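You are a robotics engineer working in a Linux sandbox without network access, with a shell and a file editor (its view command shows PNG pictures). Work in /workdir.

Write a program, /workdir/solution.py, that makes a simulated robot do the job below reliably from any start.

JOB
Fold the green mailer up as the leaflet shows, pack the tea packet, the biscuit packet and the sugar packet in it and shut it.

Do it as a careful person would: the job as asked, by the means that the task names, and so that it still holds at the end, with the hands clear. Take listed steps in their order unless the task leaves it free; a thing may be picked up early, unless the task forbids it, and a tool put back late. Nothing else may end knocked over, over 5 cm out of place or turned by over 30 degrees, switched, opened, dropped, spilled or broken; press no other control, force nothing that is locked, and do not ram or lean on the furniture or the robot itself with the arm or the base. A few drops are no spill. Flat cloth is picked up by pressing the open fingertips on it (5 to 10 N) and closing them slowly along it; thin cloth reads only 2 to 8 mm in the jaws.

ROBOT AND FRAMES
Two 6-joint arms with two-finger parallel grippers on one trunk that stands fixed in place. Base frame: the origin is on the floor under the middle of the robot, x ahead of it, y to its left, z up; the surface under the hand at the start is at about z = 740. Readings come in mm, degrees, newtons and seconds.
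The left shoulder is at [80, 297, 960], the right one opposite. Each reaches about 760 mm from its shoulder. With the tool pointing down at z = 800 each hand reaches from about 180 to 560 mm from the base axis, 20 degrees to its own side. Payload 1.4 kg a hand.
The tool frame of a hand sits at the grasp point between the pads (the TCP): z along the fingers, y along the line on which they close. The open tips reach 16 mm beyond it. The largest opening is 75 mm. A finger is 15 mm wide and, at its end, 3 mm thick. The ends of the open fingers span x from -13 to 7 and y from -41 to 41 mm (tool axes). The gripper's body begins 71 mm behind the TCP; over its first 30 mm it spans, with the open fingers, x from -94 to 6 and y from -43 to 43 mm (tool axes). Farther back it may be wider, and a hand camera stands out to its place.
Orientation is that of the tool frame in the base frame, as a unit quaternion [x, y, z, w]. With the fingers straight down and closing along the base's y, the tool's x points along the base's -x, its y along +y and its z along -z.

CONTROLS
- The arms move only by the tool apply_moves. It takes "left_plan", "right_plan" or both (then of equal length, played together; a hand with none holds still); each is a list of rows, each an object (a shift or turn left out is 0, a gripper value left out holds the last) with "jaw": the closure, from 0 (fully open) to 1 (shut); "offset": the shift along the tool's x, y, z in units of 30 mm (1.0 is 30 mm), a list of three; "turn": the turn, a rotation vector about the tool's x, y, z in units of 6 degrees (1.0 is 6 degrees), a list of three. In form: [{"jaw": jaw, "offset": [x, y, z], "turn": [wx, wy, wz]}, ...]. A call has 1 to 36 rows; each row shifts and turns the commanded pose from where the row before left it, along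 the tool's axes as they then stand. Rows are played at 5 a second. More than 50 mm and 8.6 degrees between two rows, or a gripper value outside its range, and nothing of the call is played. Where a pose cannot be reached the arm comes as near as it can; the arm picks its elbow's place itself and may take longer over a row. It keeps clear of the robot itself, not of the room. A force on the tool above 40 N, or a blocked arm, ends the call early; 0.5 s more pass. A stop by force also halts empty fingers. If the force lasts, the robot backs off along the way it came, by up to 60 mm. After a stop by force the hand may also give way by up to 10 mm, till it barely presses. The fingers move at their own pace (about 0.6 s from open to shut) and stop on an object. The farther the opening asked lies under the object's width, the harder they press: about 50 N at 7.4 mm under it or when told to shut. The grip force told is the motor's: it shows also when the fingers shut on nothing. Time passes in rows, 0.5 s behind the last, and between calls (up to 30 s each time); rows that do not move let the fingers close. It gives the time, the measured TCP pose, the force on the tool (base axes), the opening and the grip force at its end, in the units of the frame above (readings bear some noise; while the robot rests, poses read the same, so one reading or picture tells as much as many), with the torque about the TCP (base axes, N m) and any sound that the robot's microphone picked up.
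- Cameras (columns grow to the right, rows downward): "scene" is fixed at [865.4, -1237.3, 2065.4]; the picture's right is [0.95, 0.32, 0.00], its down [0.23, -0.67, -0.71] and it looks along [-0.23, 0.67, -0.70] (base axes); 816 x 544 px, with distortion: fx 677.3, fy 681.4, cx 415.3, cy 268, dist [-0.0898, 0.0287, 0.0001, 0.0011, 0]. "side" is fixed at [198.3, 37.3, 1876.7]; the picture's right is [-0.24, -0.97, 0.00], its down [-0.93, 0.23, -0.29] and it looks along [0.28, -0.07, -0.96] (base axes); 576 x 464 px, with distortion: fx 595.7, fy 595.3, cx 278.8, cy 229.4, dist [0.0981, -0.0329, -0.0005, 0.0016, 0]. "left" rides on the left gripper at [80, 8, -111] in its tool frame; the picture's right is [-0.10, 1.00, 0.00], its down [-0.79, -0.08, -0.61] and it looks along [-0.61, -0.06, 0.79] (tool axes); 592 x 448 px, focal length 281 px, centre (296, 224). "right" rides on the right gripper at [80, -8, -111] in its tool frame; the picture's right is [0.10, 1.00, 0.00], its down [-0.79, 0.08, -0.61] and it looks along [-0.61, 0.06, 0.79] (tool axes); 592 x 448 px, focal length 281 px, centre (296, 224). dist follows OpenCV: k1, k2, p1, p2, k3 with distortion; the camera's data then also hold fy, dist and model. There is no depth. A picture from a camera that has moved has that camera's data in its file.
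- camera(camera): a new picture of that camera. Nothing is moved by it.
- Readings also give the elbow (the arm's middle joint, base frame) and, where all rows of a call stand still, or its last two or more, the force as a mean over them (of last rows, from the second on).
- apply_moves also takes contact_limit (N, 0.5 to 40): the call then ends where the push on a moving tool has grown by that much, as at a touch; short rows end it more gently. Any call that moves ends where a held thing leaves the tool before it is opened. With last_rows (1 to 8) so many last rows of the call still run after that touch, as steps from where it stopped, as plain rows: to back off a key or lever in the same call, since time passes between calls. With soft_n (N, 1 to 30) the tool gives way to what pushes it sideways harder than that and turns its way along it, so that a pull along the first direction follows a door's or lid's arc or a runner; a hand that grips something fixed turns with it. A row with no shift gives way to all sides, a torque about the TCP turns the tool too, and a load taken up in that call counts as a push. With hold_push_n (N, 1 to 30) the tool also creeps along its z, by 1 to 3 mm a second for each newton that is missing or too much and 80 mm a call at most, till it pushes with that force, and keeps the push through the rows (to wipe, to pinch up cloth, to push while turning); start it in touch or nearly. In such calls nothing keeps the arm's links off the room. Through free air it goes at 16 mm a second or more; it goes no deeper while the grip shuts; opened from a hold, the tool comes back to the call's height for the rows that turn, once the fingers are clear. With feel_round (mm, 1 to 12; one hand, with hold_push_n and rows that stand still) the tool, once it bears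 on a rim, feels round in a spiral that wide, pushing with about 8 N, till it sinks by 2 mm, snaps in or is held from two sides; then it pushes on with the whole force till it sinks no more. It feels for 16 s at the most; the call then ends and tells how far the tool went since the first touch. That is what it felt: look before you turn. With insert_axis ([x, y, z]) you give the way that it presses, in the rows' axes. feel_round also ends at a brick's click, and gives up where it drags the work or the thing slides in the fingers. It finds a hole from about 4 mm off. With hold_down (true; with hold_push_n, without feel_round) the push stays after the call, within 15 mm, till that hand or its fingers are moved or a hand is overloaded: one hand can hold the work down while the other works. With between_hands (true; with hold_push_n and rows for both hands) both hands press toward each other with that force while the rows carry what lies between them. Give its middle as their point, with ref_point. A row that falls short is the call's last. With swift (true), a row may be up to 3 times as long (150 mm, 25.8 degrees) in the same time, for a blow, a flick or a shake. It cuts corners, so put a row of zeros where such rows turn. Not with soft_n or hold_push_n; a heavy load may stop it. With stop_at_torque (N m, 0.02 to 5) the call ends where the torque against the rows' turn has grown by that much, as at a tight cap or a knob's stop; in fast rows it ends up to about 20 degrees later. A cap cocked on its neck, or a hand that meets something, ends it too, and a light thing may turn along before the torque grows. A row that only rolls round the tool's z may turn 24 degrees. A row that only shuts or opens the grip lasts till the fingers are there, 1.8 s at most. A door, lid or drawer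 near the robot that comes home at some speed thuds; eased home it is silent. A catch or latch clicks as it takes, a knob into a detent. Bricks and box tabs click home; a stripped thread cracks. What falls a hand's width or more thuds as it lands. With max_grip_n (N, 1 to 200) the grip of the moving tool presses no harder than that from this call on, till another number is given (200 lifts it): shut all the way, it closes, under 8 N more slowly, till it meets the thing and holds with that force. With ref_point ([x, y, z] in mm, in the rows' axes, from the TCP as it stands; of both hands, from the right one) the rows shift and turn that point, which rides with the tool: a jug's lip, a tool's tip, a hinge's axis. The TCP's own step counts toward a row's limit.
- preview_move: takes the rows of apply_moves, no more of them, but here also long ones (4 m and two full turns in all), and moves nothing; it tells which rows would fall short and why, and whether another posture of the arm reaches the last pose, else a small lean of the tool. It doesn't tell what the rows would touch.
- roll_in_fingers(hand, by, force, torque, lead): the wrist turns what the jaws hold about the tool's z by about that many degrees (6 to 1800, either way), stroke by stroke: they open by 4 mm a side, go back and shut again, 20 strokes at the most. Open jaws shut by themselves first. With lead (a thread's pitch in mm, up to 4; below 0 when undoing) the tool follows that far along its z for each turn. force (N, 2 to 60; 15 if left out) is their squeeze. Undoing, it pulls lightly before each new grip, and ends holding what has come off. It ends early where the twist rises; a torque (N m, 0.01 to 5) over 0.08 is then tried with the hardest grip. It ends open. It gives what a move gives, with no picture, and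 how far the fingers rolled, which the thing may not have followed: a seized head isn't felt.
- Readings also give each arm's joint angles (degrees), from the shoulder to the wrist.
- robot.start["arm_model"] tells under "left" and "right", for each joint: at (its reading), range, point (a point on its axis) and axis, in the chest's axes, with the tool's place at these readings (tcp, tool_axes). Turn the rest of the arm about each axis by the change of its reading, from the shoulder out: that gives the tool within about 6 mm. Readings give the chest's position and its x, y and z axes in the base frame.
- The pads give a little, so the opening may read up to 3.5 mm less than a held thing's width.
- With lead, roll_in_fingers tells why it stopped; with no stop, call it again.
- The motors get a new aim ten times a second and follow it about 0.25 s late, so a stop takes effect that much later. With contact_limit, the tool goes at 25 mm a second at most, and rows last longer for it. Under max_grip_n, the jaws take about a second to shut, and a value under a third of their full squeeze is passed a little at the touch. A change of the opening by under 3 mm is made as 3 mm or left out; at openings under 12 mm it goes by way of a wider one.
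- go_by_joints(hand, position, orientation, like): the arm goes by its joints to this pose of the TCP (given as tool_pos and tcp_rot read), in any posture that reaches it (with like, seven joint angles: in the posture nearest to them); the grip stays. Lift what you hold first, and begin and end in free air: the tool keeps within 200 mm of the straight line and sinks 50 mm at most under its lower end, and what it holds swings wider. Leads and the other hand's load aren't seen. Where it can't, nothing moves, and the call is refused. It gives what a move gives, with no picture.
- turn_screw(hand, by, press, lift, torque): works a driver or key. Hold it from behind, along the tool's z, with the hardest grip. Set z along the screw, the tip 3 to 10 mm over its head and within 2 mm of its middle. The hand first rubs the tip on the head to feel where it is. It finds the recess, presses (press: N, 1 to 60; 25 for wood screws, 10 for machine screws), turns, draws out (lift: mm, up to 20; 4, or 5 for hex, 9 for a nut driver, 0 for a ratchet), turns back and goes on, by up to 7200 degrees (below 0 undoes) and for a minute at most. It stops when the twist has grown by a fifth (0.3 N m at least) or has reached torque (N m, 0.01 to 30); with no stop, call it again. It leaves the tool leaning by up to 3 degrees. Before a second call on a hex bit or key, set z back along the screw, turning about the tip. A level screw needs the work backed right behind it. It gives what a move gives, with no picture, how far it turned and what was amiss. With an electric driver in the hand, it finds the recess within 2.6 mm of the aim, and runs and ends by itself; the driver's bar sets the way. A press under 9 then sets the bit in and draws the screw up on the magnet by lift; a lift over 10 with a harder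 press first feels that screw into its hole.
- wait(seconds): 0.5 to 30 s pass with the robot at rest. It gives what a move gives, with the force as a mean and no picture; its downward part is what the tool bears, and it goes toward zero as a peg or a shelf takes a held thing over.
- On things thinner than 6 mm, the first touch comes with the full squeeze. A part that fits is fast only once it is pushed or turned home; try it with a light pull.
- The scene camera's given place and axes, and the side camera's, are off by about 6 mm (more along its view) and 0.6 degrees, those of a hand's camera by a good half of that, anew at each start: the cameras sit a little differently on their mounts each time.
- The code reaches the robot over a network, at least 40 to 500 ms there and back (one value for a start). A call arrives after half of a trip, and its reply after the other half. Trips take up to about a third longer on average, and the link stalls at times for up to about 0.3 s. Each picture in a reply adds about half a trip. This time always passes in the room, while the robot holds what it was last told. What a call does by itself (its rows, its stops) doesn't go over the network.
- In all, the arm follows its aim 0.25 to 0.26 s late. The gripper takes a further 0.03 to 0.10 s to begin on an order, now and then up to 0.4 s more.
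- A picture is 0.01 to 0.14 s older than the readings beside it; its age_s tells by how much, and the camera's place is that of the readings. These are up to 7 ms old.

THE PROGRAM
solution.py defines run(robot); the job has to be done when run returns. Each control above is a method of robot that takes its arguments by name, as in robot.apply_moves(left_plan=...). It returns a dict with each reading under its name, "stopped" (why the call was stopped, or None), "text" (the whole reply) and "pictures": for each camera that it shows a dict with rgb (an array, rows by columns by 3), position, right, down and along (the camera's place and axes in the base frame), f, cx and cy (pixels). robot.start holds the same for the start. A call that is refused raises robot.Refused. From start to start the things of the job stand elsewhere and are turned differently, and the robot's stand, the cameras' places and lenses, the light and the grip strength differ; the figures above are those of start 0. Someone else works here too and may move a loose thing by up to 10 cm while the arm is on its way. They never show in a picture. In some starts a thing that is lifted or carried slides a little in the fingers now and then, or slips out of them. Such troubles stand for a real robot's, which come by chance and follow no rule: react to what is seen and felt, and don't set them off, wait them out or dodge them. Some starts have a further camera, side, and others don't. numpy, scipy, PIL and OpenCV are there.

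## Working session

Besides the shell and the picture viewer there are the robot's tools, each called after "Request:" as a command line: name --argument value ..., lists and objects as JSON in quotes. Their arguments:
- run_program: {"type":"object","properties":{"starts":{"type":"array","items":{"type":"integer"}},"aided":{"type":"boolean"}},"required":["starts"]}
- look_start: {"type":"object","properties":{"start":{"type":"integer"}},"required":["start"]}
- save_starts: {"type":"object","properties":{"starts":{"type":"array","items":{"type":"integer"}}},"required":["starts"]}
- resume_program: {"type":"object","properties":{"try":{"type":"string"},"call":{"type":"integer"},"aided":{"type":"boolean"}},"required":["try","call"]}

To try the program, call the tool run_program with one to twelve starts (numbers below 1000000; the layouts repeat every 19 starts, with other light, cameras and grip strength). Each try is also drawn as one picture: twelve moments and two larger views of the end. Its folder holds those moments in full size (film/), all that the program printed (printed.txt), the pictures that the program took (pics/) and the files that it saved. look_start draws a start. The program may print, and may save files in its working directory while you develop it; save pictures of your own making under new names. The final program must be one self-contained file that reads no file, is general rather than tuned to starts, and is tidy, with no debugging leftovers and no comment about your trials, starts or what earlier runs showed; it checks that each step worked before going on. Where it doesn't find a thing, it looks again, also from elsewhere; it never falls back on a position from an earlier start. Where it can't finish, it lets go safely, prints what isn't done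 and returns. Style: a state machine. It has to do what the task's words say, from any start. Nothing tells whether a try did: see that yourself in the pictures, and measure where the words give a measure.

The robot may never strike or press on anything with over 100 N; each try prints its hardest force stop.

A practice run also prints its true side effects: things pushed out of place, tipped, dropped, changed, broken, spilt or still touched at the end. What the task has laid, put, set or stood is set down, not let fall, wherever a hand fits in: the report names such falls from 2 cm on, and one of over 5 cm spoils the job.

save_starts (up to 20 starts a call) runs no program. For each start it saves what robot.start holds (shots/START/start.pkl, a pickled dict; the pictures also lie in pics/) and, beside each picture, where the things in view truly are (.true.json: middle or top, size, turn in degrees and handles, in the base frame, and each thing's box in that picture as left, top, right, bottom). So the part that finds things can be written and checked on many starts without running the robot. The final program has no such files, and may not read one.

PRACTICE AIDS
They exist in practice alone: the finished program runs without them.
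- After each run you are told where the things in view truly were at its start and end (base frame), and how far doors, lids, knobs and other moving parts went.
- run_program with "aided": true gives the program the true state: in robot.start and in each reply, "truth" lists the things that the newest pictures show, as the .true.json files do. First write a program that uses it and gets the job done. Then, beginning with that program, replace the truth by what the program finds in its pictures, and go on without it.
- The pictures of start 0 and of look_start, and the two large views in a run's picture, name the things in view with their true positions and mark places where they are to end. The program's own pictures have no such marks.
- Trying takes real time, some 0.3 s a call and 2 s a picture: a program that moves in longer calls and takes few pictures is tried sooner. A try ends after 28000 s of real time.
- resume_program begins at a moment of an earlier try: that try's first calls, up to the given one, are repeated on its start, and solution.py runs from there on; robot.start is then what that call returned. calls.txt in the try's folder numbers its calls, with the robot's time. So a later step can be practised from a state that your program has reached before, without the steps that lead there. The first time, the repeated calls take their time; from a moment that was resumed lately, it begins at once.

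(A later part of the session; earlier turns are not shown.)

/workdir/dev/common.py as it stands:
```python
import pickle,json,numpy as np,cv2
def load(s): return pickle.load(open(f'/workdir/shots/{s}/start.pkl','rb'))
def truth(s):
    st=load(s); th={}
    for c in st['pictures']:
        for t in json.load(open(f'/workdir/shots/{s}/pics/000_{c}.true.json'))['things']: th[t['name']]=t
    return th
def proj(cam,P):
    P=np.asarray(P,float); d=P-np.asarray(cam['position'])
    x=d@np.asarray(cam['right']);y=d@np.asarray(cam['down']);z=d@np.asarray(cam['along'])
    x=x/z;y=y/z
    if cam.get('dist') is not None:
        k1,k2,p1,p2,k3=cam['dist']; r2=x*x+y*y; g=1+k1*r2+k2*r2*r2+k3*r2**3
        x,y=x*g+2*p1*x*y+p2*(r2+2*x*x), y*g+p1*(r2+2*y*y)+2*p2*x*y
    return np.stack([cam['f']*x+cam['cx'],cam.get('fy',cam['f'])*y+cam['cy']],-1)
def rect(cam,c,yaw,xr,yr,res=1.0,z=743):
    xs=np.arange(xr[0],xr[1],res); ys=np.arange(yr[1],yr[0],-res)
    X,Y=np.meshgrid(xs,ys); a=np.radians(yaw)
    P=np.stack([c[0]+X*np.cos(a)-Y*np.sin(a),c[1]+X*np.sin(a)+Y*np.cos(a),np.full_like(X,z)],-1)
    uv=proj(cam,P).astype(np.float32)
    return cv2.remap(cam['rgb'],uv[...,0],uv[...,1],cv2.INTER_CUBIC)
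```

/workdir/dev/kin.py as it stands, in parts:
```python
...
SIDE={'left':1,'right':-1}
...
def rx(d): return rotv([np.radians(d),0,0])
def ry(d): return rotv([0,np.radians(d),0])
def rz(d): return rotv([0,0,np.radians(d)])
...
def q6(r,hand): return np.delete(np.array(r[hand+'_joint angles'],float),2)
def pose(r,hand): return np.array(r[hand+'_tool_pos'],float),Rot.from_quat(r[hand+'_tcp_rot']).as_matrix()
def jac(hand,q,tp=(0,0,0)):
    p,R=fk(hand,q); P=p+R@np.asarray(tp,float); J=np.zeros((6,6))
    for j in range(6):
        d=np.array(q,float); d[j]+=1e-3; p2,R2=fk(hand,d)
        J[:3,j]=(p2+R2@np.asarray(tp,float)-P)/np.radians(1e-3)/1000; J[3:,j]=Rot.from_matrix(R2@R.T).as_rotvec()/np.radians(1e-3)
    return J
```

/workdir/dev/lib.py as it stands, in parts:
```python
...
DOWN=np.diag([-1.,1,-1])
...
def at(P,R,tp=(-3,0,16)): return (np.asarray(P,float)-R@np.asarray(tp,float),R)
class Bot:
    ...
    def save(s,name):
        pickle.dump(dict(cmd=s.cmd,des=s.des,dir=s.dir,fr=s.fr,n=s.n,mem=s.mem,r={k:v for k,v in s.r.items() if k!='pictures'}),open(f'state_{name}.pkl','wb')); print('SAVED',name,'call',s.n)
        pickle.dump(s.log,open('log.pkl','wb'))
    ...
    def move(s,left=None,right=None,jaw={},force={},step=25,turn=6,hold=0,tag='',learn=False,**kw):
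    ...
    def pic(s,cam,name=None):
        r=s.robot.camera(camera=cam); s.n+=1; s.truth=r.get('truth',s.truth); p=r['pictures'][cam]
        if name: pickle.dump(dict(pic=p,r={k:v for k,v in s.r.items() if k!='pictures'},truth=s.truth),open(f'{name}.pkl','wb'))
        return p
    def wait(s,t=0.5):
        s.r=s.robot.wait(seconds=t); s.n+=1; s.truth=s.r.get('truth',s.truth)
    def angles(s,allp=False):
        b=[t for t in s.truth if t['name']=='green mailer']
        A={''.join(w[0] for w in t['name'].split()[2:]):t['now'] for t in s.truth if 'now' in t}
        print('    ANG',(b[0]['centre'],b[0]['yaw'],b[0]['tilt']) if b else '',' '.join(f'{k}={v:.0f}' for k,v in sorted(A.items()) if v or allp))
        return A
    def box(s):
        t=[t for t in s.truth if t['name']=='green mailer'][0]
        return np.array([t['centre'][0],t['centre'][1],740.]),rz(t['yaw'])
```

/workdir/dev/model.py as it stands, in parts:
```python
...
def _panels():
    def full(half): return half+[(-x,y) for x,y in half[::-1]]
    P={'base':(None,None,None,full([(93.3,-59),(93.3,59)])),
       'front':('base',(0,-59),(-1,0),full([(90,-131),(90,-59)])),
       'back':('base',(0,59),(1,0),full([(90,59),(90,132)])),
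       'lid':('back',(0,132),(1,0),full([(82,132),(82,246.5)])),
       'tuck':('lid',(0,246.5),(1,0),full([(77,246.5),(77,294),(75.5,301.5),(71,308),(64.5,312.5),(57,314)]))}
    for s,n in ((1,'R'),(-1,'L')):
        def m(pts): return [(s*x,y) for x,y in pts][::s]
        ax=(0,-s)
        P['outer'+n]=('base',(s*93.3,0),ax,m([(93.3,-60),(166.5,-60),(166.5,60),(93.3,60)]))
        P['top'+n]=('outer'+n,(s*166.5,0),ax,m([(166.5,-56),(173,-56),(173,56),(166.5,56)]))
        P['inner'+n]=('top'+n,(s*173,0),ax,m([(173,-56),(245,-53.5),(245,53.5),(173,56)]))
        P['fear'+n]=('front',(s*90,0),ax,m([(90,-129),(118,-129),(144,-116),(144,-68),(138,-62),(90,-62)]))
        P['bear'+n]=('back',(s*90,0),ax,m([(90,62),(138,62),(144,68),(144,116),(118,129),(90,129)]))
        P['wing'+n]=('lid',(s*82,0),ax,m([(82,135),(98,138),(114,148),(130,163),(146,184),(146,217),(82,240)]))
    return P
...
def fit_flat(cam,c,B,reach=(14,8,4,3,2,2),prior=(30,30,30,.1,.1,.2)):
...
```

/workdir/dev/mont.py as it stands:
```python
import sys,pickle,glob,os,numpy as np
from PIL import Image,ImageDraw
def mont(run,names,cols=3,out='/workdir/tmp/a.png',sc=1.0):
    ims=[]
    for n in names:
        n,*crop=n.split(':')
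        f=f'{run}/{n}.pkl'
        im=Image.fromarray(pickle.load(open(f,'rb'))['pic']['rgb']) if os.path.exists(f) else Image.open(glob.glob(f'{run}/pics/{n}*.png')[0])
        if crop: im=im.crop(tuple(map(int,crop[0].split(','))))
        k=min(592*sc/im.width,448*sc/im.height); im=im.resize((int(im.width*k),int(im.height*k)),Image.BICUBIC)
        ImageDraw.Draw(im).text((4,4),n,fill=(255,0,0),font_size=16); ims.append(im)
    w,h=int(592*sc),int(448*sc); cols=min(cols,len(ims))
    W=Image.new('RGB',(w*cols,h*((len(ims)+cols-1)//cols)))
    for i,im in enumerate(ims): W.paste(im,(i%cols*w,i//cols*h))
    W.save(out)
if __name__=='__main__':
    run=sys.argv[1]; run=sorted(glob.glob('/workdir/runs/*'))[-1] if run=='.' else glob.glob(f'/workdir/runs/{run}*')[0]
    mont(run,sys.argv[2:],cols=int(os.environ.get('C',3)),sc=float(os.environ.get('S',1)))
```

View /workdir/tmp/b.png

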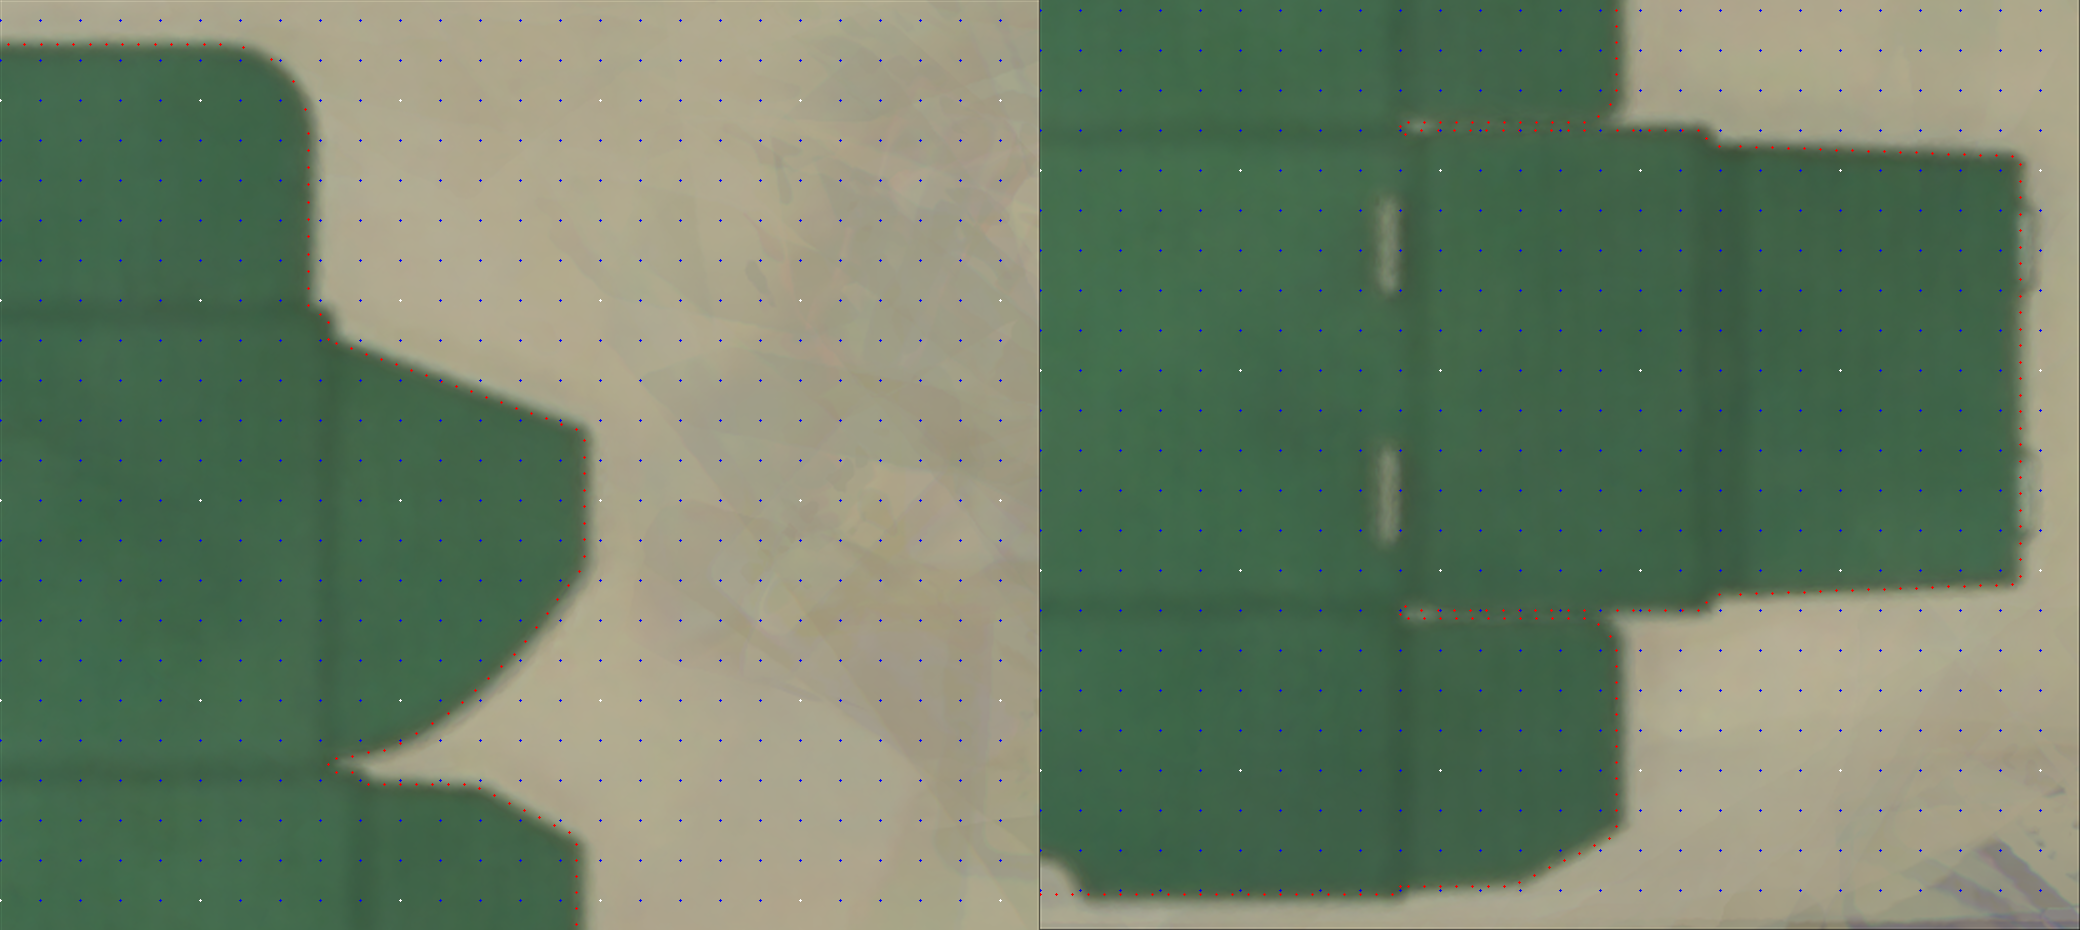

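```bash
cd /workdir; python3 - <<'E'
import re
s=open('dev/model.py').read()
s=s.replace("[(90,-129),(118,-129),(144,-116),(144,-68),(138,-62),(90,-62)]","[(90,-129),(119.5,-128),(144,-114.5),(144,-68),(139,-63),(90,-62.5)]")
s=s.replace("[(90,62),(138,62),(144,68),(144,116),(118,129),(90,129)]","[(90,62.5),(139,63),(144,68),(144,114.5),(119.5,128),(90,129)]")
s=s.replace("[(82,135),(98,138),(114,148),(130,163),(146,184),(146,217),(82,240)]","[(82,135),(92,137),(101,140.5),(112,146.5),(122,154),(131,163.5),(146,183),(146,217.5),(82,240)]")
open('dev/model.py','w').write(s)
E
cat > dev/herr.py <<'E'
import sys; sys.path.insert(0,'/workdir/dev')
from common import load,truth
from model import *
import pickle,glob
np.set_printoptions(precision=1,suppress=True,linewidth=200)
def one(tag,cam,r,h,t):
    c0=np.array([*t['centre'][:2],740.]);B0=rz(t['yaw'])
    c,B,n,e,x=fit_flat(cam,c0,B0,reach=(30,24,16,8,4,3,2,2),prior=(30,30,30,.1,.1,.1))
    p,R=pose(r,h); D=B0@B.T; pt=c0+D@(p-c); w=Rot.from_matrix(D).as_rotvec(); tip=R@[1,0,16]
    dq=np.degrees(np.linalg.solve(jac(h,q6(r,h)),np.r_[(pt-p)/1000,w]))
    print(tag,h[0],n,round(e,2),'tip',pt+D@tip-p-tip,'rot',np.degrees(w),'dq',dq,'q',q6(r,h).round())
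if __name__=='__main__':
  for s in range(10):
    st=load(s)
    for h in SIDE: one(s,st['pictures'][h],st,h,truth(s)['green mailer'])
  for f in sorted(glob.glob('runs/00[3457]*/[lr][0-9]*.pkl')):
    d=pickle.load(open(f,'rb')); h='left' if f.split('/')[-1][0]=='l' else 'right'
    one(f[5:8]+f[16:-4],d['pic'],d['r'],h,d['truth'][0])
E
python3 dev/herr.py
```

```text
0 l 384 0.25 tip [ 3.8  1.9 -2.8] rot [-0.1  1.3  2.2] dq [-0.9  2.  -1.5  0.8 -0.2  1.4] q [ 7. 11. 94. 75. 90.  7.]
0 r 300 0.27 tip [ -1.1 -12.3   3.7] rot [-2.1  1.6  0. ] dq [-1.   0.5 -1.2  3.4  0.3 -1.1] q [47. 21. 86. 72. 90. 46.]
1 l 145 0.15 tip [10.9 -2.   0.1] rot [-1.9  0.8  0.5] dq [ 0.9  3.6 -5.   3.3 -0.8  1.4] q [-42.  24.  82.  73.  90. -41.]
1 r 356 0.25 tip [ 2.7 -3.8 -3.3] rot [-2.2  1.   0.8] dq [ 0.   2.2 -2.   1.8  1.3 -0.8] q [32. 16. 92. 71. 89. 31.]
2 l 397 0.25 tip [-3.3 -2.1  3. ] rot [-0.1 -1.1  4.4] dq [-0.1 -1.8  1.1 -0.4  0.1  4.3] q [10.  6. 97. 77. 90. 10.]
2 r 320 0.23 tip [-0.9  2.  -4.1] rot [ 1.5 -1.9 -1.4] dq [ 0.4 -2.4  3.8 -3.9  0.4  1.8] q [46. 20. 87. 72. 90. 45.]
3 l 368 0.25 tip [-0.8  2.8 -2.2] rot [-0.3  2.5 -0.4] dq [-0.9  2.  -1.5  1.8 -0.9 -1.3] q [14. 11. 88. 80. 90. 14.]
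3 r 298 0.19 tip [ 2.  -1.7 -6.1] rot [-1.3  0.1  2.9] dq [ 0.3  1.2 -0.2 -0.1  0.9 -2.6] q [44. 18. 79. 83. 91. 44.]
4 l 360 0.24 tip [-4.6  2.   2.8] rot [ 1.2 -2.1  1.9] dq [ 0.4 -3.1  2.3 -1.2  1.5  2.3] q [  9.   5. 107.  69.  89.   9.]
4 r 153 0.25 tip [ -4.4 -12.9   7.7] rot [-2.2 -4.6  1.8] dq [-1.8 -5.3  5.2 -5.   0.1 -3.5] q [-25.  25.  80.  74.  90. -24.]
5 l 303 0.21 tip [-0.6 -2.9  2.1] rot [-1.  -2.4  0.4] dq [ 0.6 -2.4  2.1 -2.3  0.3  1. ] q [30. 14. 91. 75. 89. 30.]
5 r 352 0.28 tip [  2.1 -10.6   1.4] rot [-0.8  2.7  3.8] dq [-1.6  2.2 -2.8  3.3 -0.8 -5.4] q [33. 19. 89. 72. 89. 32.]
6 l 396 0.24 tip [3.8 9.1 4.2] rot [ 2.1  0.2 -3.5] dq [-0.5  1.3 -2.7  3.   1.3 -4. ] q [45. 18. 83. 78. 89. 44.]
6 r 293 0.23 tip [-1.4 -3.3 -1. ] rot [-1.5  1.7  2.1] dq [ 0.4  1.6 -1.4  1.7  1.1 -1.6] q [ 13.   9. 102.  69.  89.  12.]
7 l 301 0.21 tip [-1.1  0.5  2.9] rot [ 0.8  0.2 -0.8] dq [ 0.5  0.3 -1.   1.2  0.6 -0.3] q [29. 11. 92. 76. 91. 28.]
7 r 268 0.26 tip [  2.6 -14.   -3.3] rot [-3.8  1.6  4.8] dq [-0.4  2.8 -3.   3.8  2.1 -5.3] q [37. 25. 81. 74. 90. 36.]
8 l 381 0.24 tip [1.6 4.4 2.1] rot [ 3.1  6.7 -1.6] dq [ 0.7  7.  -6.6  6.6  2.2 -0.8] q [ 8.  2. 96. 82. 91.  7.]
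8 r 321 0.21 tip [2.1 2.7 0.6] rot [-0.4 -1.5  1.2] dq [ 0.8  0.1 -0.6 -0.3  1.4 -0.4] q [47. 22. 84. 73. 89. 46.]
9 l 364 0.27 tip [-1.6 -1.2 -2.1] rot [-3.1 -2.7  3.9] dq [-1.5 -3.7  4.6 -4.2 -2.2  2.5] q [15. 12. 98. 70. 90. 15.]
9 r 229 0.22 tip [  1.5 -16.4   0.6] rot [-1.4  3.2  4.8] dq [-2.1  1.5 -1.7  3.5 -1.6 -6.9] q [49. 26. 80. 74. 89. 48.]
003/l0 l 235 0.27 tip [ 3.3  4.8 -2.9] rot [ 1.9 -1.1 -0.9] dq [ 0.2  0.3 -0.5  0.2  2.1 -1. ] q [23. 36. 88. 49. 73. 23.]
003/l1 l 127 0.21 tip [ 4.5  3.  -1.9] rot [ 2.  -1.2 -0.4] dq [ 0.4  0.3 -0.8  0.4  2.3 -0.4] q [23. 47. 93. 30. 72. 24.]
003/l3 l 125 0.24 tip [ 4.4  2.4 -2.1] rot [ 2.  -1.2 -0.4] dq [ 0.4  0.3 -0.9  0.4  2.2 -0.4] q [23. 47. 93. 30. 72. 24.]
003/r0 r 319 0.24 tip [-0.5 -0.8 -3.4] rot [-1.3  0.3  0.9] dq [ 0.5  0.7 -0.6  0.6  1.2 -0.5] q [ 6. 29. 96. 52. 66.  7.]
003/r1 r 153 0.17 tip [ 0.4 -0.  -2.9] rot [-1.3  0.3  0.9] dq [ 0.6  0.8 -1.2  1.   1.2 -0.4] q [  6.  41. 102.  33.  66.   7.]
003/r2 r 142 0.19 tip [ 1.3 -5.7 -3.1] rot [-1.6  0.3  0.6] dq [-0.2  0.9 -1.2  1.2  1.4 -0.9] q [  8.  41. 102.  33.  70.  10.]
003/r3 r 213 0.28 tip [ 0.7 -3.4 -4.3] rot [-1.5  0.3  0.6] dq [ 0.1  1.  -1.   0.9  1.4 -0.7] q [13. 36. 98. 42. 67. 14.]
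004/l0 l 158 0.31 tip [ 4.2  3.2 -3.1] rot [ 1.9 -1.1 -0.7] dq [ 0.3  0.5 -0.9  0.3  2.1 -0.7] q [23. 45. 93. 34. 72. 25.]
004/r0 r 143 0.2 tip [ 1.  -3.9 -1.8] rot [-1.5  0.5  0.8] dq [ 0.1  1.  -1.5  1.5  1.3 -0.8] q [14. 40. 99. 38. 78. 14.]
004/r1 r 140 0.25 tip [ 0.3 -1.7 -1.4] rot [-1.4  0.5  1. ] dq [ 0.4  0.9 -1.5  1.6  1.2 -0.7] q [ 13.  42. 100.  36.  78.  14.]
004/r2 r 152 0.25 tip [ 0.9 -4.3 -2. ] rot [-1.5  0.5  0.7] dq [ 0.   1.  -1.4  1.5  1.3 -0.8] q [16. 43. 99. 36. 79. 16.]
004/r3 r 200 0.27 tip [ 0.9 -3.5 -3.3] rot [-1.5  0.5  0.7] dq [ 0.1  1.2 -1.3  1.2  1.2 -0.7] q [18. 36. 92. 49. 79. 19.]
005/r10 r 138 0.27 tip [-0.5 -5.5 -3.1] rot [-1.8  0.3  0.5] dq [ 0.   0.7 -0.6  0.9  1.6 -0.6] q [17. 41. 96. 41. 80. 17.]
005/r2 r 155 0.26 tip [ 1.5 -5.2 -1.7] rot [-1.6  0.5  0.7] dq [-0.1  1.  -1.5  1.6  1.4 -0.8] q [17. 43. 98. 36. 80. 17.]
005/r3 r 212 0.3 tip [ 1.6 -3.8 -3. ] rot [-1.7 -0.1  0.6] dq [ 0.1  0.9 -1.1  0.9  1.5 -0.7] q [26. 37. 79. 58. 79. 26.]
005/r30 r 200 0.26 tip [ 1.4 -4.3 -3.4] rot [-1.7  0.3  0.7] dq [ 0.   1.1 -1.3  1.2  1.4 -0.7] q [20. 37. 91. 47. 79. 20.]
007/r1 r 55 0.32 tip [  4.6 -12.3   4.4] rot [-1.6  0.6  1.9] dq [-1.2 -1.   0.9  1.4  0.  -3.2] q [ 62.  42. 102.  33.  97. -28.]
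007/r2 r 54 0.27 tip [ 3.3 -4.8  7.3] rot [-1.8  2.2  1.1] dq [-1.1  0.5 -2.9  4.8 -1.1 -2.2] q [ 61.  44.  99.  36.  95. -29.]
007/r3 r 148 0.2 tip [ 3.6 -1.6 -4. ] rot [-1.8 -0.5  1.4] dq [ 0.2  1.4 -1.   0.6  1.4 -1.3] q [ 53.  39.  77.  60.  96. -38.]
007/r45 r 76 0.48 tip [  9.4 -35.5   5.9] rot [1.6 2.8 5.6] dq [ -4.8  -6.7   9.8  -4.2  -3.9 -10.2] q [ 58.  41.  94.  42.  97. -32.]
007/r90 r 123 0.14 tip [ 4.1 -1.6 -3.2] rot [-1.7 -0.7  1.3] dq [ 0.2  1.3 -1.1  0.6  1.5 -1.3] q [ 53.  43.  84.  48.  96. -37.]
```

```bash
cd /workdir; cat >> dev/lib.py <<'E'
from model import *
TIP=(1,0,16)
def frame(b,h,guess,name=None):
    c,B,n,e,x=fit_flat(b.pic(h,name),*guess,reach=(30,24,16,8,4,3,2,2),prior=(15,15,15,.05,.05,.05))
    print('   fit',h,n,round(e,2),x[:3],np.degrees(x[3:])); return c,B
def P(fr,x,y,z,R,tp=TIP):
    c,B=fr; return at(c+B@[x,y,z],B@rz(90)@R,tp)
def cs(a): return np.cos(np.radians(a))
def sn(a): return np.sin(np.radians(a))
E
cat > solution.py <<'E'
import sys; sys.path.insert(0,'/workdir/dev')
from lib import *
def run(robot):
    b=Bot(robot); T=b.box()
    RL=rx(-30)@rz(-90)@DOWN; RR=ry(-8)@rz(90)@DOWN
    b.move(left=[P(T,-45,15,90,RL)],right=[P(T,25,-140,90,RR)],jaw={'left':0,'right':1},tag='above',hold=2,learn=True)
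    L=frame(b,'left',T,'l0'); R=frame(b,'right',T,'r0'); b.mem.update(L=L,R=R)
    b.move(left=[P(L,-45,15,20,RL)],right=[P(R,25,-137,20,RR)],tag='near',hold=2,learn=True)
    b.move(left=[P(L,-45,15,0,RL)],tag=f'land',step=10)
    b.move(left=[P(L,-45,15,0,RL)],force={'left':(0,0,-8)},tag=f'hold',step=10)
    for z in (5,2,0,-2): b.move(right=[P(R,25,-137,z,RR)],tag=f'z{z}',step=10)
    b.pic('right','r1'); b.pic('left','l1'); b.save('a')
    for y in (-132,-127,-122,-117):
        b.move(right=[P(R,25,y,-1,RR)],tag=f'y{y}',step=5)
    b.pic('right','r2'); b.angles(); b.save('b')
    for a in (5,15,30,45,60,75,90):
        b.move(right=[P(R,25,-59-58*cs(k),58*sn(k),RR) for k in (a-5,a)],tag=f'a{a}',step=5); b.angles()
        if a in (45,90): b.pic('right',f'r{a}'); b.save(f'a{a}')
    b.move(right=[P(R,25,-59,120,RR)]); b.angles(); b.wait(3); b.angles()
    b.pic('right','r3'); b.pic('scene','s3'); b.save('c')
E
```

```text
(no output)
```

Request:
run_program --starts '[12]' --aided true

```text
start 12: the program ran to its end; ended at 34 s after 30 calls; force stops 0; side effects: tp box is still touched; picture: runs/008_start12/film.png
truly, at the start (base frame, mm): green mailer middle [408.0, 50.0, 741.0], turned -90.0 degrees; tea packet middle [303.0, 476.0, 748.0], turned 45.0 degrees; green mailer inside top [412.0, 50.0, 743.0], turned -90.0 degrees; biscuit packet middle [433.0, 354.0, 748.0], turned -27.0 degrees; sugar packet middle [297.0, -202.0, 748.0], turned -116.0 degrees; green mailer right front ear middle [314.0, -67.0, 741.0], turned to -0.0 degrees (shut 90.0, open 0.0); green mailer front wall middle [313.0, 49.0, 741.0], turned to -0.0 degrees (shut 90.0, open 0.0); green mailer right outer wall middle [408.0, -80.0, 741.0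], turned to -0.0 degrees (shut 90.0, open 0.0); green mailer left inner wall middle [407.0, 259.0, 741.0], turned to 0.0 degrees (shut 90.0, open 0.0); green mailer right wall top middle [408.0, -120.0, 741.0], turned to 0.0 degrees (shut 90.0, open 0.0); green mailer left wall top middle [407.0, 220.0, 741.0], turned to 0.0 degrees (shut 90.0, open 0.0); green mailer left front ear middle [313.0, 166.0, 741.0], turned to -0.0 degrees (shut 90.0, open 0.0); green mailer right inner wall middle [408.0, -159.0, 741.0], turned to 0.0 degrees (shut 90.0, open 0.0); green mailer left outer wall middle [407.0, 180.0, 741.0], turned to -0.0 degrees (shut 90.0, open 0.0); green mailer right back ear middle [502.0, -66.0, 741.0], turned to 0.0 degrees (shut 90.0, open 0.0); green mailer back wall middle [503.0, 50.0, 741.0], turned to -0.0 degrees (shut 90.0, open 0.0)
truly, at the end (base frame, mm): green mailer middle [409.0, 49.0, 741.0], turned -90.0 degrees; tea packet middle [303.0, 476.0, 748.0], turned 45.0 degrees; green mailer inside top [413.0, 49.0, 743.0], turned -90.0 degrees; biscuit packet middle [433.0, 354.0, 748.0], turned -27.0 degrees; sugar packet middle [297.0, -202.0, 748.0], turned -116.0 degrees; green mailer left outer wall middle [409.0, 179.0, 741.0], turned to 0.0 degrees (shut 90.0, open 0.0); green mailer back wall middle [504.0, 49.0, 741.0], turned to 0.0 degrees (shut 90.0, open 0.0); green mailer left back ear middle [503.0, 166.0, 742.0], turned to 0.0 degrees (shut 90.0, open 0.0); green mailer front wall middle [314.0, 49.0, 741.0], turned to 0.0 degrees (shut 90.0, open 0.0); green mailer left wall top middle [408.0, 219.0, 742.0], turned to -0.0 degrees (shut 90.0, open 0.0); green mailer left front ear middle [314.0, 165.0, 742.0], turned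 to 0.0 degrees (shut 90.0, open 0.0); green mailer left inner wall middle [408.0, 258.0, 742.0], turned to -0.0 degrees (shut 90.0, open 0.0); green mailer right front ear middle [315.0, -68.0, 742.0], turned to -0.0 degrees (shut 90.0, open 0.0); green mailer right outer wall middle [409.0, -81.0, 741.0], turned to 0.0 degrees (shut 90.0, open 0.0); green mailer lid middle [598.0, 49.0, 742.0], turned to -0.0 degrees (shut 90.0, open 0.0); green mailer right back ear middle [503.0, -67.0, 742.0], turned to 0.0 degrees (shut 90.0, open 0.0)
truly, parts that move: green mailer right front ear turns from 90 (shut) to 0 (open) degrees: -0 at the start, -0 to -0 on the way, -0 at the end; green mailer front wall turns from 90 (shut) to 0 (open) degrees: -0 at the start, -0 to -0 on the way, 0 at the end; green mailer right outer wall turns from 90 (shut) to 0 (open) degrees: -0 at the start, -0 to -0 on the way, 0 at the end; green mailer left inner wall turns from 90 (shut) to 0 (open) degrees: 0 at the start, 0 to 0 on the way, -0 at the end; green mailer right wall top turns from 90 (shut) to 0 (open) degrees: 0 at the start, 0 to 0 on the way, 0 at the end; green mailer left wall top turns from 90 (shut) to 0 (open) degrees: 0 at the start, 0 to 0 on the way, -0 at the end; green mailer left front ear turns from 90 (shut) to 0 (open) degrees: -0 at the start, -0 to -0 on the way, 0 at the end; green mailer right inner wall turns from 90 (shut) to 0 (open) degrees: 0 at the start, 0 to 0 on the way, 0 at the end
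.5 1.2] w0.0 
5 land l e[-0.5 -0.7  5.3] dq[-0.3 -1.7 -1.2  2.   0.9  0.8] F[-0.8  1.8  5.6] w74.8 
6 hold l e[-0.6  0.6  3.5] dq[-0.2 -3.8 -2.1  0.9 -2.1  0.7] F[-1.1  1.9 13.6] w74.8 
7 z5 r e[ 0.1 -1.2  1.4] dq[-0.4 -1.4 -0.5  0.9 -0.8 -0.5] F[-0.1  0.2  1.1] w0.0 
8 z2 r e[-1.  -2.2 -0. ] dq[-0.4 -1.2 -0.5  1.2  0.7  0.6] F[-0.5 -1.2  1.9] w0.0 
9 z0 r e[-0.8 -0.2  1.1] dq[-0.4 -1.3 -0.5  1.   0.5 -0.8] F[-0.3 -0.5  0.7] w0.0 
10 z-2 r e[-0.3 -1.2  1.4] dq[-0.4 -1.3 -0.6  1.3 -1.  -0.7] F[-0.1 -1.6  1.6] w0.0 
SAVED a call 12
13 y-132 r e[-0.2  0.6  1.6] dq[ 0.5 -1.3  0.8 -0.7 -0.9  0.8] F[-2.3 -2.9  1.4] w0.0 
14 y-127 r e[-0.6 -0.5  1. ] dq[ 0.4 -1.3  1.1 -0.8  0.7  0.5] F[-3.  -4.   1.4] w0.0 
15 y-122 r e[-1.7  0.1  0.8] dq[ 0.5 -1.3  1.  -0.8  0.6  0.6] F[-2.4 -3.7  0.7] w0.0 
16 y-117 r e[-0.3 -0.4  2. ] dq[ 0.3 -1.5  1.  -0.7 -1.1  0.8] F[-2.4 -2.4  1.2] w0.0 
    ANG ([409.0, 49.0, 741.0], -90.0, 0) 
SAVED b call 17
18 a5 r e[-0.5 -1.9 -2.2] dq[ 0.3  2.   0.9 -0.8 -0.9  0.7] F[-0.1 -0.2 -1.7] w0.0 
    ANG ([409.0, 49.0, 741.0], -90.0, 0) 
19 a15 r e[-2.3 -0.5 -2.3] dq[ 0.5  2.   0.9 -0.8  0.6  0.5] F[ 0.8  0.  -2.4] w0.0 
    ANG ([409.0, 49.0, 741.0], -90.0, 0) 
20 a30 r e[-1.7 -2.2 -2.4] dq[ 0.4  1.8  1.3 -1.1 -1.   0.6] F[-0.6  0.8 -2.2] w0.0 
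    ANG ([409.0, 49.0, 741.0], -90.0, 0) 
21 a45 r e[-4.2 -2.4 -5. ] dq[ 0.7  1.8  2.  -1.7  0.9  0.9] F[-0.5  0.4 -1.3] w0.0 right hand out of reach, approached as far as the arm can: row 6 (row 6: the arm would meet the other arm; sho
    ANG ([409.0, 49.0, 741.0], -90.0, 0) 
SAVED a45 call 22
23 a60 r e[-16.7  -2.7 -13.6] dq[ 2.1 -1.4  4.8 -3.7  1.1  2.3] F[ 0.3 -0.4 -2.1] w0.0 right hand out of reach, approached as far as the arm can: row 2 (row 2: the arm would meet the other arm; sho
    ANG ([409.0, 49.0, 741.0], -90.0, 0) 
24 a75 r e[-30.6  -2.8 -18.3] dq[ 3.7 -2.6  8.1 -5.9  1.2  3.7] F[ 0.   0.5 -1.5] w0.0 right hand out of reach, approached as far as the arm can: row 2 (row 2: the arm would meet the other arm; sho
    ANG ([409.0, 49.0, 741.0], -90.0, 0) 
25 a90 r e[-45.8   0.7 -18.9] dq[ 5.5 -4.4 11.4 -7.9  1.5  5.4] F[-1.2 -0.3 -0.9] w0.0 right hand out of reach, approached as far as the arm can: row 2 (row 2: the arm would meet the other arm; sho
    ANG ([409.0, 49.0, 741.0], -90.0, 0) 
SAVED a90 call 26
27  r e[-36.8   5.7   2.9] dq[ 5.1 -6.2 13.3 -9.   2.1  5.5] F[ 0.1  0.7 -1.5] w0.0 
    ANG ([409.0, 49.0, 741.0], -90.0, 0) 
    ANG ([409.0, 49.0, 741.0], -90.0, 0) 
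SAVED c call 30
```

```bash
cd /workdir; head -8 runs/008_start12/printed.txt; python3 dev/mont.py . r0 r1:200,130,400,280 r2:200,130,400,280 l1 r3 s3:300,80,600,330
```

```text
1 above l e[ 0.8  0.7 -1.6] dq[-0.4 -0.9  0.9  0.6  1.1  0.9] F[-2.6  1.9  0.3] w75.1 
1 above r e[-0.6 -0.   0.5] dq[-0.4 -1.2 -0.8  1.1 -1.   0.8] F[-0.5  0.1  1.1] w0.0 
   fit left 214 0.17 [ 3.8 -5.7  2.7] [-1.3 -1.5  0.1]
   fit right 140 0.17 [-6.3 -7.8  2.6] [-0.9  1.3 -0.9]
4 near l e[-0.4  1.2 -0.7] dq[ 0.3 -1.  -0.6  0.6  1.1 -0.3] F[0.7 1.3 1. ] w75.1 
4 near r e[-0.5 -1.  -1.9] dq[-0.4 -1.2 -0.2  0.3  0.7 -0.8] F[0.6 0.5 1.2] w0.0 
5 land l e[-0.5 -0.7  5.3] dq[-0.3 -1.7 -1.2  2.   0.9  0.8] F[-0.8  1.8  5.6] w74.8 
6 hold l e[-0.6  0.6  3.5] dq[-0.2 -3.8 -2.1  0.9 -2.1  0.7] F[-1.1  1.9 13.6] w74.8 
```

View /workdir/tmp/a.png

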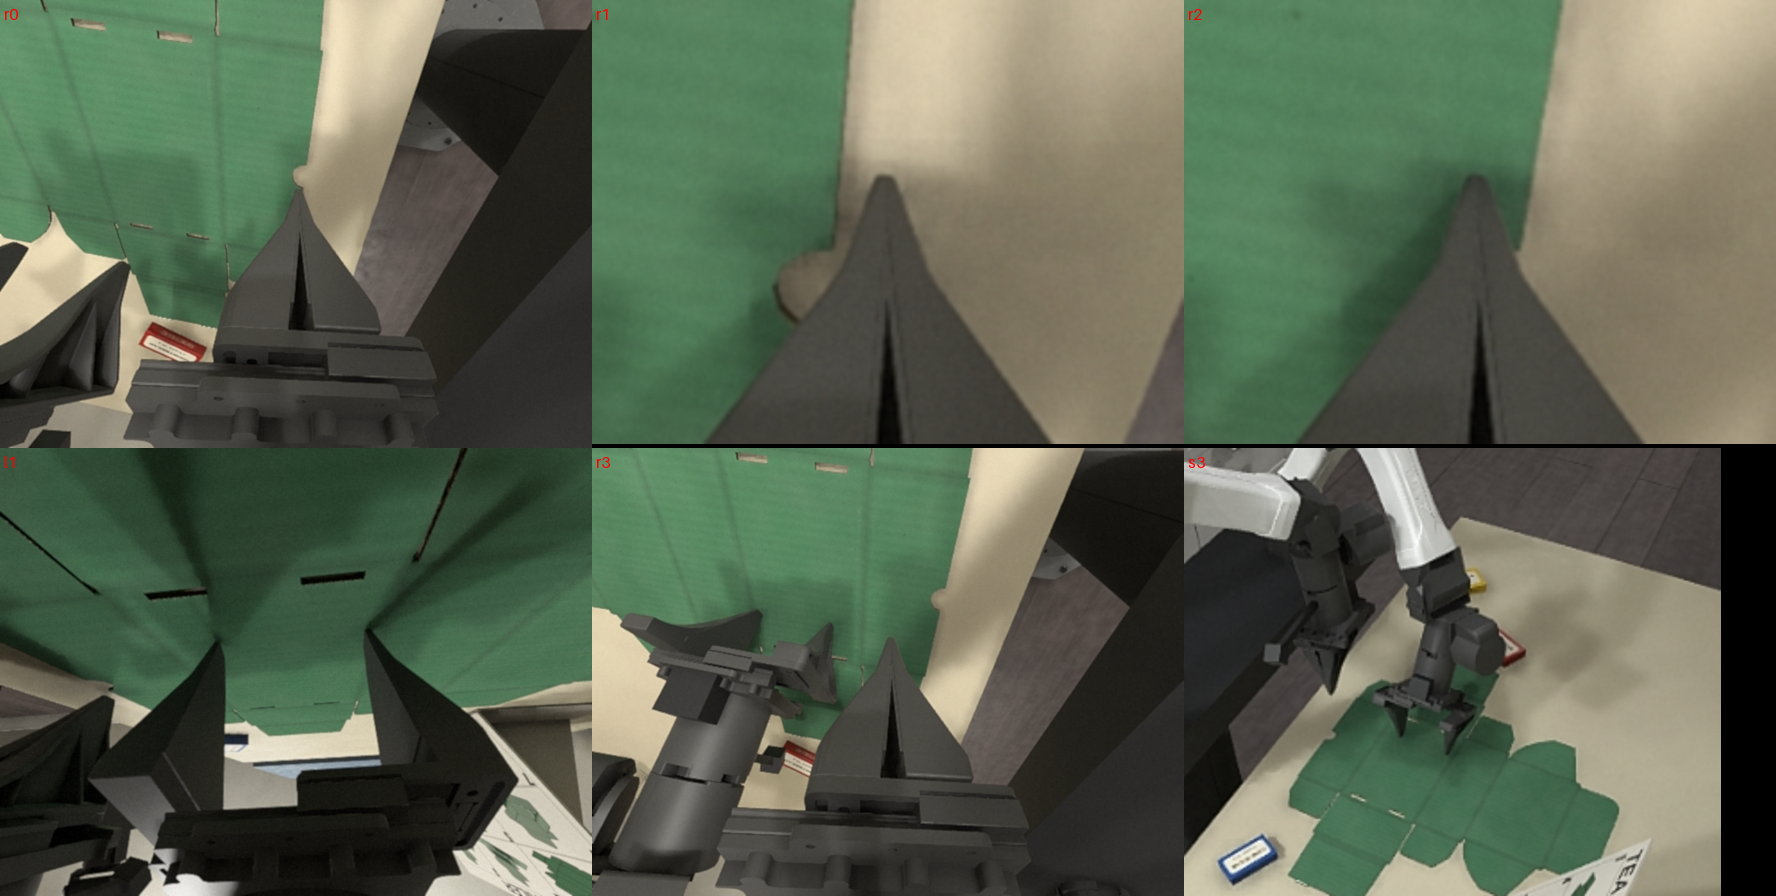

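```bash
cd /workdir; cat >> dev/lib.py <<'E'
def tip(b,h,fr,tp=TIP):
    p,R=pose(b.r,h); return fr[1].T@(p+R@np.array(tp,float)-fr[0])
E
cat > solution.py <<'E'
import sys; sys.path.insert(0,'/workdir/dev')
from lib import *
def run(robot):
    b=Bot(robot,('008','a')); L,R=b.mem['L'],b.mem['R']
    RL=rx(-30)@rz(-90)@DOWN; RR=ry(-8)@rz(90)@DOWN
    for z in (-5,-8,-11): b.move(right=[P(R,25,-137,z,RR)],tag=f'z{z}',step=10); print(tip(b,'right',R))
    z0=tip(b,'right',R)[2]
    b.move(right=[P(R,25,-137,z0-1,RR)],tag='ease')
    for y in (-132,-127,-122,-117):
        b.move(right=[P(R,25,y,z0-1,RR)],tag=f'y{y}',step=5); print(tip(b,'right',R))
    b.pic('right','r2'); b.angles(); b.save('b')
    for a in (5,15,30,45,60,75,90):
        b.move(right=[P(R,25+k/2,-59-58*cs(k),z0+58*sn(k),rx(k/4)@RR) for k in (a-5,a)],tag=f'a{a}',step=5); b.angles()
        if a in (45,90): b.pic('right',f'r{a}'); b.save(f'a{a}')
    b.move(right=[P(R,70,-59,120,rx(22)@RR)]); b.angles(); b.wait(3); b.angles()
    b.pic('right','r3'); b.pic('scene','s3'); b.save('c')
E
```

```text
(no output)
```

Request:
resume_program --try "008_start12" --call 12 --aided true

```text
start 12: the program ran to its end; ended at 41 s after 22 calls; force stops 0; side effects: tp box is still touched; picture: runs/009_start12/film.png
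truly, at the start (base frame, mm): green mailer middle [408.0, 50.0, 741.0], turned -90.0 degrees; tea packet middle [303.0, 476.0, 748.0], turned 45.0 degrees; green mailer inside top [412.0, 50.0, 743.0], turned -90.0 degrees; biscuit packet middle [433.0, 354.0, 748.0], turned -27.0 degrees; sugar packet middle [297.0, -202.0, 748.0], turned -116.0 degrees; green mailer right front ear middle [314.0, -67.0, 741.0], turned to -0.0 degrees (shut 90.0, open 0.0); green mailer front wall middle [313.0, 49.0, 741.0], turned to -0.0 degrees (shut 90.0, open 0.0); green mailer right outer wall middle [408.0, -80.0, 741.0], turned to -0.0 degrees (shut 90.0, open 0.0); green mailer left inner wall middle [407.0, 259.0, 741.0], turned to 0.0 degrees (shut 90.0, open 0.0); green mailer right wall top middle [408.0, -120.0, 741.0], turned to 0.0 degrees (shut 90.0, open 0.0); green mailer left wall top middle [407.0, 220.0, 741.0], turned to 0.0 degrees (shut 90.0, open 0.0); green mailer left front ear middle [313.0, 166.0, 741.0], turned to -0.0 degrees (shut 90.0, open 0.0); green mailer right inner wall middle [408.0, -159.0, 741.0], turned to 0.0 degrees (shut 90.0, open 0.0); green mailer left outer wall middle [407.0, 180.0, 741.0], turned to -0.0 degrees (shut 90.0, open 0.0); green mailer right back ear middle [502.0, -66.0, 741.0], turned to 0.0 degrees (shut 90.0, open 0.0); green mailer back wall middle [503.0, 50.0, 741.0], turned to -0.0 degrees (shut 90.0, open 0.0)
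truly, at the end (base frame, mm): green mailer middle [409.0, 49.0, 741.0], turned -90.0 degrees; tea packet middle [303.0, 476.0, 748.0], turned 45.0 degrees; green mailer inside top [413.0, 49.0, 743.0], turned -90.0 degrees; biscuit packet middle [433.0, 354.0, 748.0], turned -27.0 degrees; sugar packet middle [297.0, -202.0, 748.0], turned -116.0 degrees; green mailer left outer wall middle [409.0, 179.0, 741.0], turned to 0.0 degrees (shut 90.0, open 0.0); green mailer back wall middle [505.0, 49.0, 741.0], turned to 0.0 degrees (shut 90.0, open 0.0); green mailer left back ear middle [503.0, 166.0, 742.0], turned to 0.0 degrees (shut 90.0, open 0.0); green mailer front wall middle [314.0, 49.0, 742.0], turned to 1.2 degrees (shut 90.0, open 0.0); green mailer left wall top middle [408.0, 219.0, 742.0], turned to -0.0 degrees (shut 90.0, open 0.0); green mailer left front ear middle [314.0, 165.0, 742.0], turned to 0.0 degrees (shut 90.0, open 0.0); green mailer right front ear middle [315.0, -68.0, 742.0], turned to -0.0 degrees (shut 90.0, open 0.0); green mailer right outer wall middle [409.0, -81.0, 741.0], turned to 0.0 degrees (shut 90.0, open 0.0); green mailer left inner wall middle [408.0, 258.0, 742.0], turned to -0.0 degrees (shut 90.0, open 0.0); green mailer right wall top middle [409.0, -121.0, 742.0], turned to -0.0 degrees (shut 90.0, open 0.0); green mailer lid middle [598.0, 49.0, 742.0], turned to -0.0 degrees (shut 90.0, open 0.0)
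truly, parts that move: green mailer right front ear turns from 90 (shut) to 0 (open) degrees: -0 at the start, -0 to -0 on the way, -0 at the end; green mailer front wall turns from 90 (shut) to 0 (open) degrees: -0 at the start, -0 to 1.2 on the way, 1.2 at the end; green mailer right outer wall turns from 90 (shut) to 0 (open) degrees: -0 at the start, -0 to -0 on the way, 0 at the end; green mailer left inner wall turns from 90 (shut) to 0 (open) degrees: 0 at the start, 0 to 0 on the way, -0 at the end; green mailer right wall top turns from 90 (shut) to 0 (open) degrees: 0 at the start, 0 to 0 on the way, -0 at the end; green mailer left wall top turns from 90 (shut) to 0 (open) degrees: 0 at the start, 0 to 0 on the way, -0 at the end; green mailer left front ear turns from 90 (shut) to 0 (open) degrees: -0 at the start, -0 to -0 on the way, 0 at the end; green mailer right inner wall turns from 90 (shut) to 0 (open) degrees: 0 at the start, 0 to 0 on the way, -0 at the end
13 z-5 r e[ 0.  -0.8  1.6] dq[-0.4 -1.3 -0.6  1.1 -1.  -0.6] F[ 0.1 -0.2  3.1] w0.0 
[  25.8 -137.    -3.4]
14 z-8 r e[ 0.1 -0.8  4.5] dq[-0.3 -1.7 -0.7  1.6 -0.8  0.8] F[-0.4 -0.6  2.8] w0.0 
[  25.7 -137.    -3.4]
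15 z-11 r e[-0.4 -0.5  7.1] dq[-0.3 -2.  -0.8  2.   0.9  0.6] F[-0.7 -2.6  6.1] w0.0 
[  25.4 -137.5   -3.9]
16 ease r e[-0.5 -0.4  1.4] dq[-0.2 -1.3 -0.6  1.1  0.9 -0.6] F[ 0.4 -0.9  4.8] w0.0 
17 y-132 r e[-3.1 -1.5  1.5] dq[ 0.7 -1.6  1.4  0.9  0.9  1. ] F[-2.5 -2.9  2.4] w0.0 
[  26.5 -135.1   -3.4]
18 y-127 r e[-2.3  0.1  1.7] dq[ 0.5 -1.4  1.  -0.5  0.5  0.9] F[-2.4 -2.7  1.7] w0.0 
[  24.9 -129.3   -3.2]
19 y-122 r e[-5.9  0.1  1.9] dq[ 1.  -1.6  1.2  1.2 -1.1  1.1] F[-4.9 -4.2  1.8] w0.0 
[  24.9 -127.9   -3. ]
20 y-117 r e[-10.7  -0.3   1.9] dq[ 1.3 -1.6  1.3  0.2 -1.7  1.5] F[-5.6 -3.   2.4] w0.0 
[  25.4 -127.7   -3. ]
    ANG ([409.0, 49.0, 741.0], -90.0, 0) 
SAVED b call 21
22 a5 r e[-10.7   2.7  -2.6] dq[ 0.9  2.1 -0.9  1.6 -1.2  1.3] F[-1.1  5.2 -1.4] w0.0 
    ANG ([409.0, 49.0, 741.0], -90.0, 0) 
23 a15 r e[-4.1  0.7 -1.2] dq[ 0.5  1.6 -0.4  0.7 -0.1  0.9] F[ 1.7  3.8 -0.9] w0.0 
    ANG ([409.0, 49.0, 741.0], -90.0, 0) fw=1
24 a30 r e[-0.4  0.1 -1.3] dq[ 0.5  2.2 -1.1  1.2  1.   0.8] F[ 1.   3.9 -0.6] w0.0 
    ANG ([409.0, 49.0, 741.0], -90.0, 0) fw=1
25 a45 r e[0.2 0.5 0.7] dq[ 0.5  1.8 -1.2  1.4  1.1  0.9] F[ 1.4  3.4 -1.2] w0.0 
    ANG ([409.0, 49.0, 741.0], -90.0, 0) fw=1
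SAVED a45 call 26
27 a60 r e[-0.1  0.9  0.5] dq[ 0.5  1.7 -0.9  1.   1.   0.7] F[ 1.4  3.3 -0.7] w0.0 
    ANG ([409.0, 49.0, 741.0], -90.0, 0) fw=1
28 a75 r e[ 0.2 -0.2  0.7] dq[ 0.4  1.8 -1.   1.4  1.   0.7] F[ 2.3  3.2 -1.6] w0.0 
    ANG ([409.0, 49.0, 741.0], -90.0, 0) fw=1
29 a90 r e[ 0.1 -0.9  0.6] dq[ 0.3  1.7 -1.   1.4  1.   0.7] F[ 2.5  2.8 -0.6] w0.0 
    ANG ([409.0, 49.0, 741.0], -90.0, 0) fw=1
SAVED a90 call 30
31  r e[5.4 3.  3.3] dq[ 0.2  1.3  1.1 -2.3 -1.1  0.3] F[-0.7  1.1 -1.3] w0.0 
    ANG ([409.0, 49.0, 741.0], -90.0, 0) fw=1
    ANG ([409.0, 49.0, 741.0], -90.0, 0) fw=1
SAVED c call 34
```

```bash
cd /workdir; cat > solution.py <<'E'
import sys; sys.path.insert(0,'/workdir/dev')
from lib import *
def run(robot):
    b=Bot(robot,('009','b')); L,R=b.mem['L'],b.mem['R']
    RL=rx(-30)@rz(-90)@DOWN; RR=ry(-8)@rz(90)@DOWN
    x0,y0,z0=tip(b,'right',R); b.des['right']=P(R,x0,y0,z0,RR)
    b.move(right=[P(R,x0,y0,z0-1,RR)],force={'right':(7,0,0)},tag='push'); b.angles()
    b.pic('right','r2'); 
    x0,y0,z0=tip(b,'right',R)
    for a in (1,2,4,6,10,15,25,35,45):
        b.move(right=[P(R,x0,y0+74*(1-cs(a)),z0+74*sn(a),RR)],force={'right':(7*cs(a),0,1-7*sn(a))},tag=f'a{a}',step=5); b.angles()
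        if a in (4,15,45): b.pic('right',f'r{a}'); b.save(f'a{a}')
E
```

```text
(no output)
```

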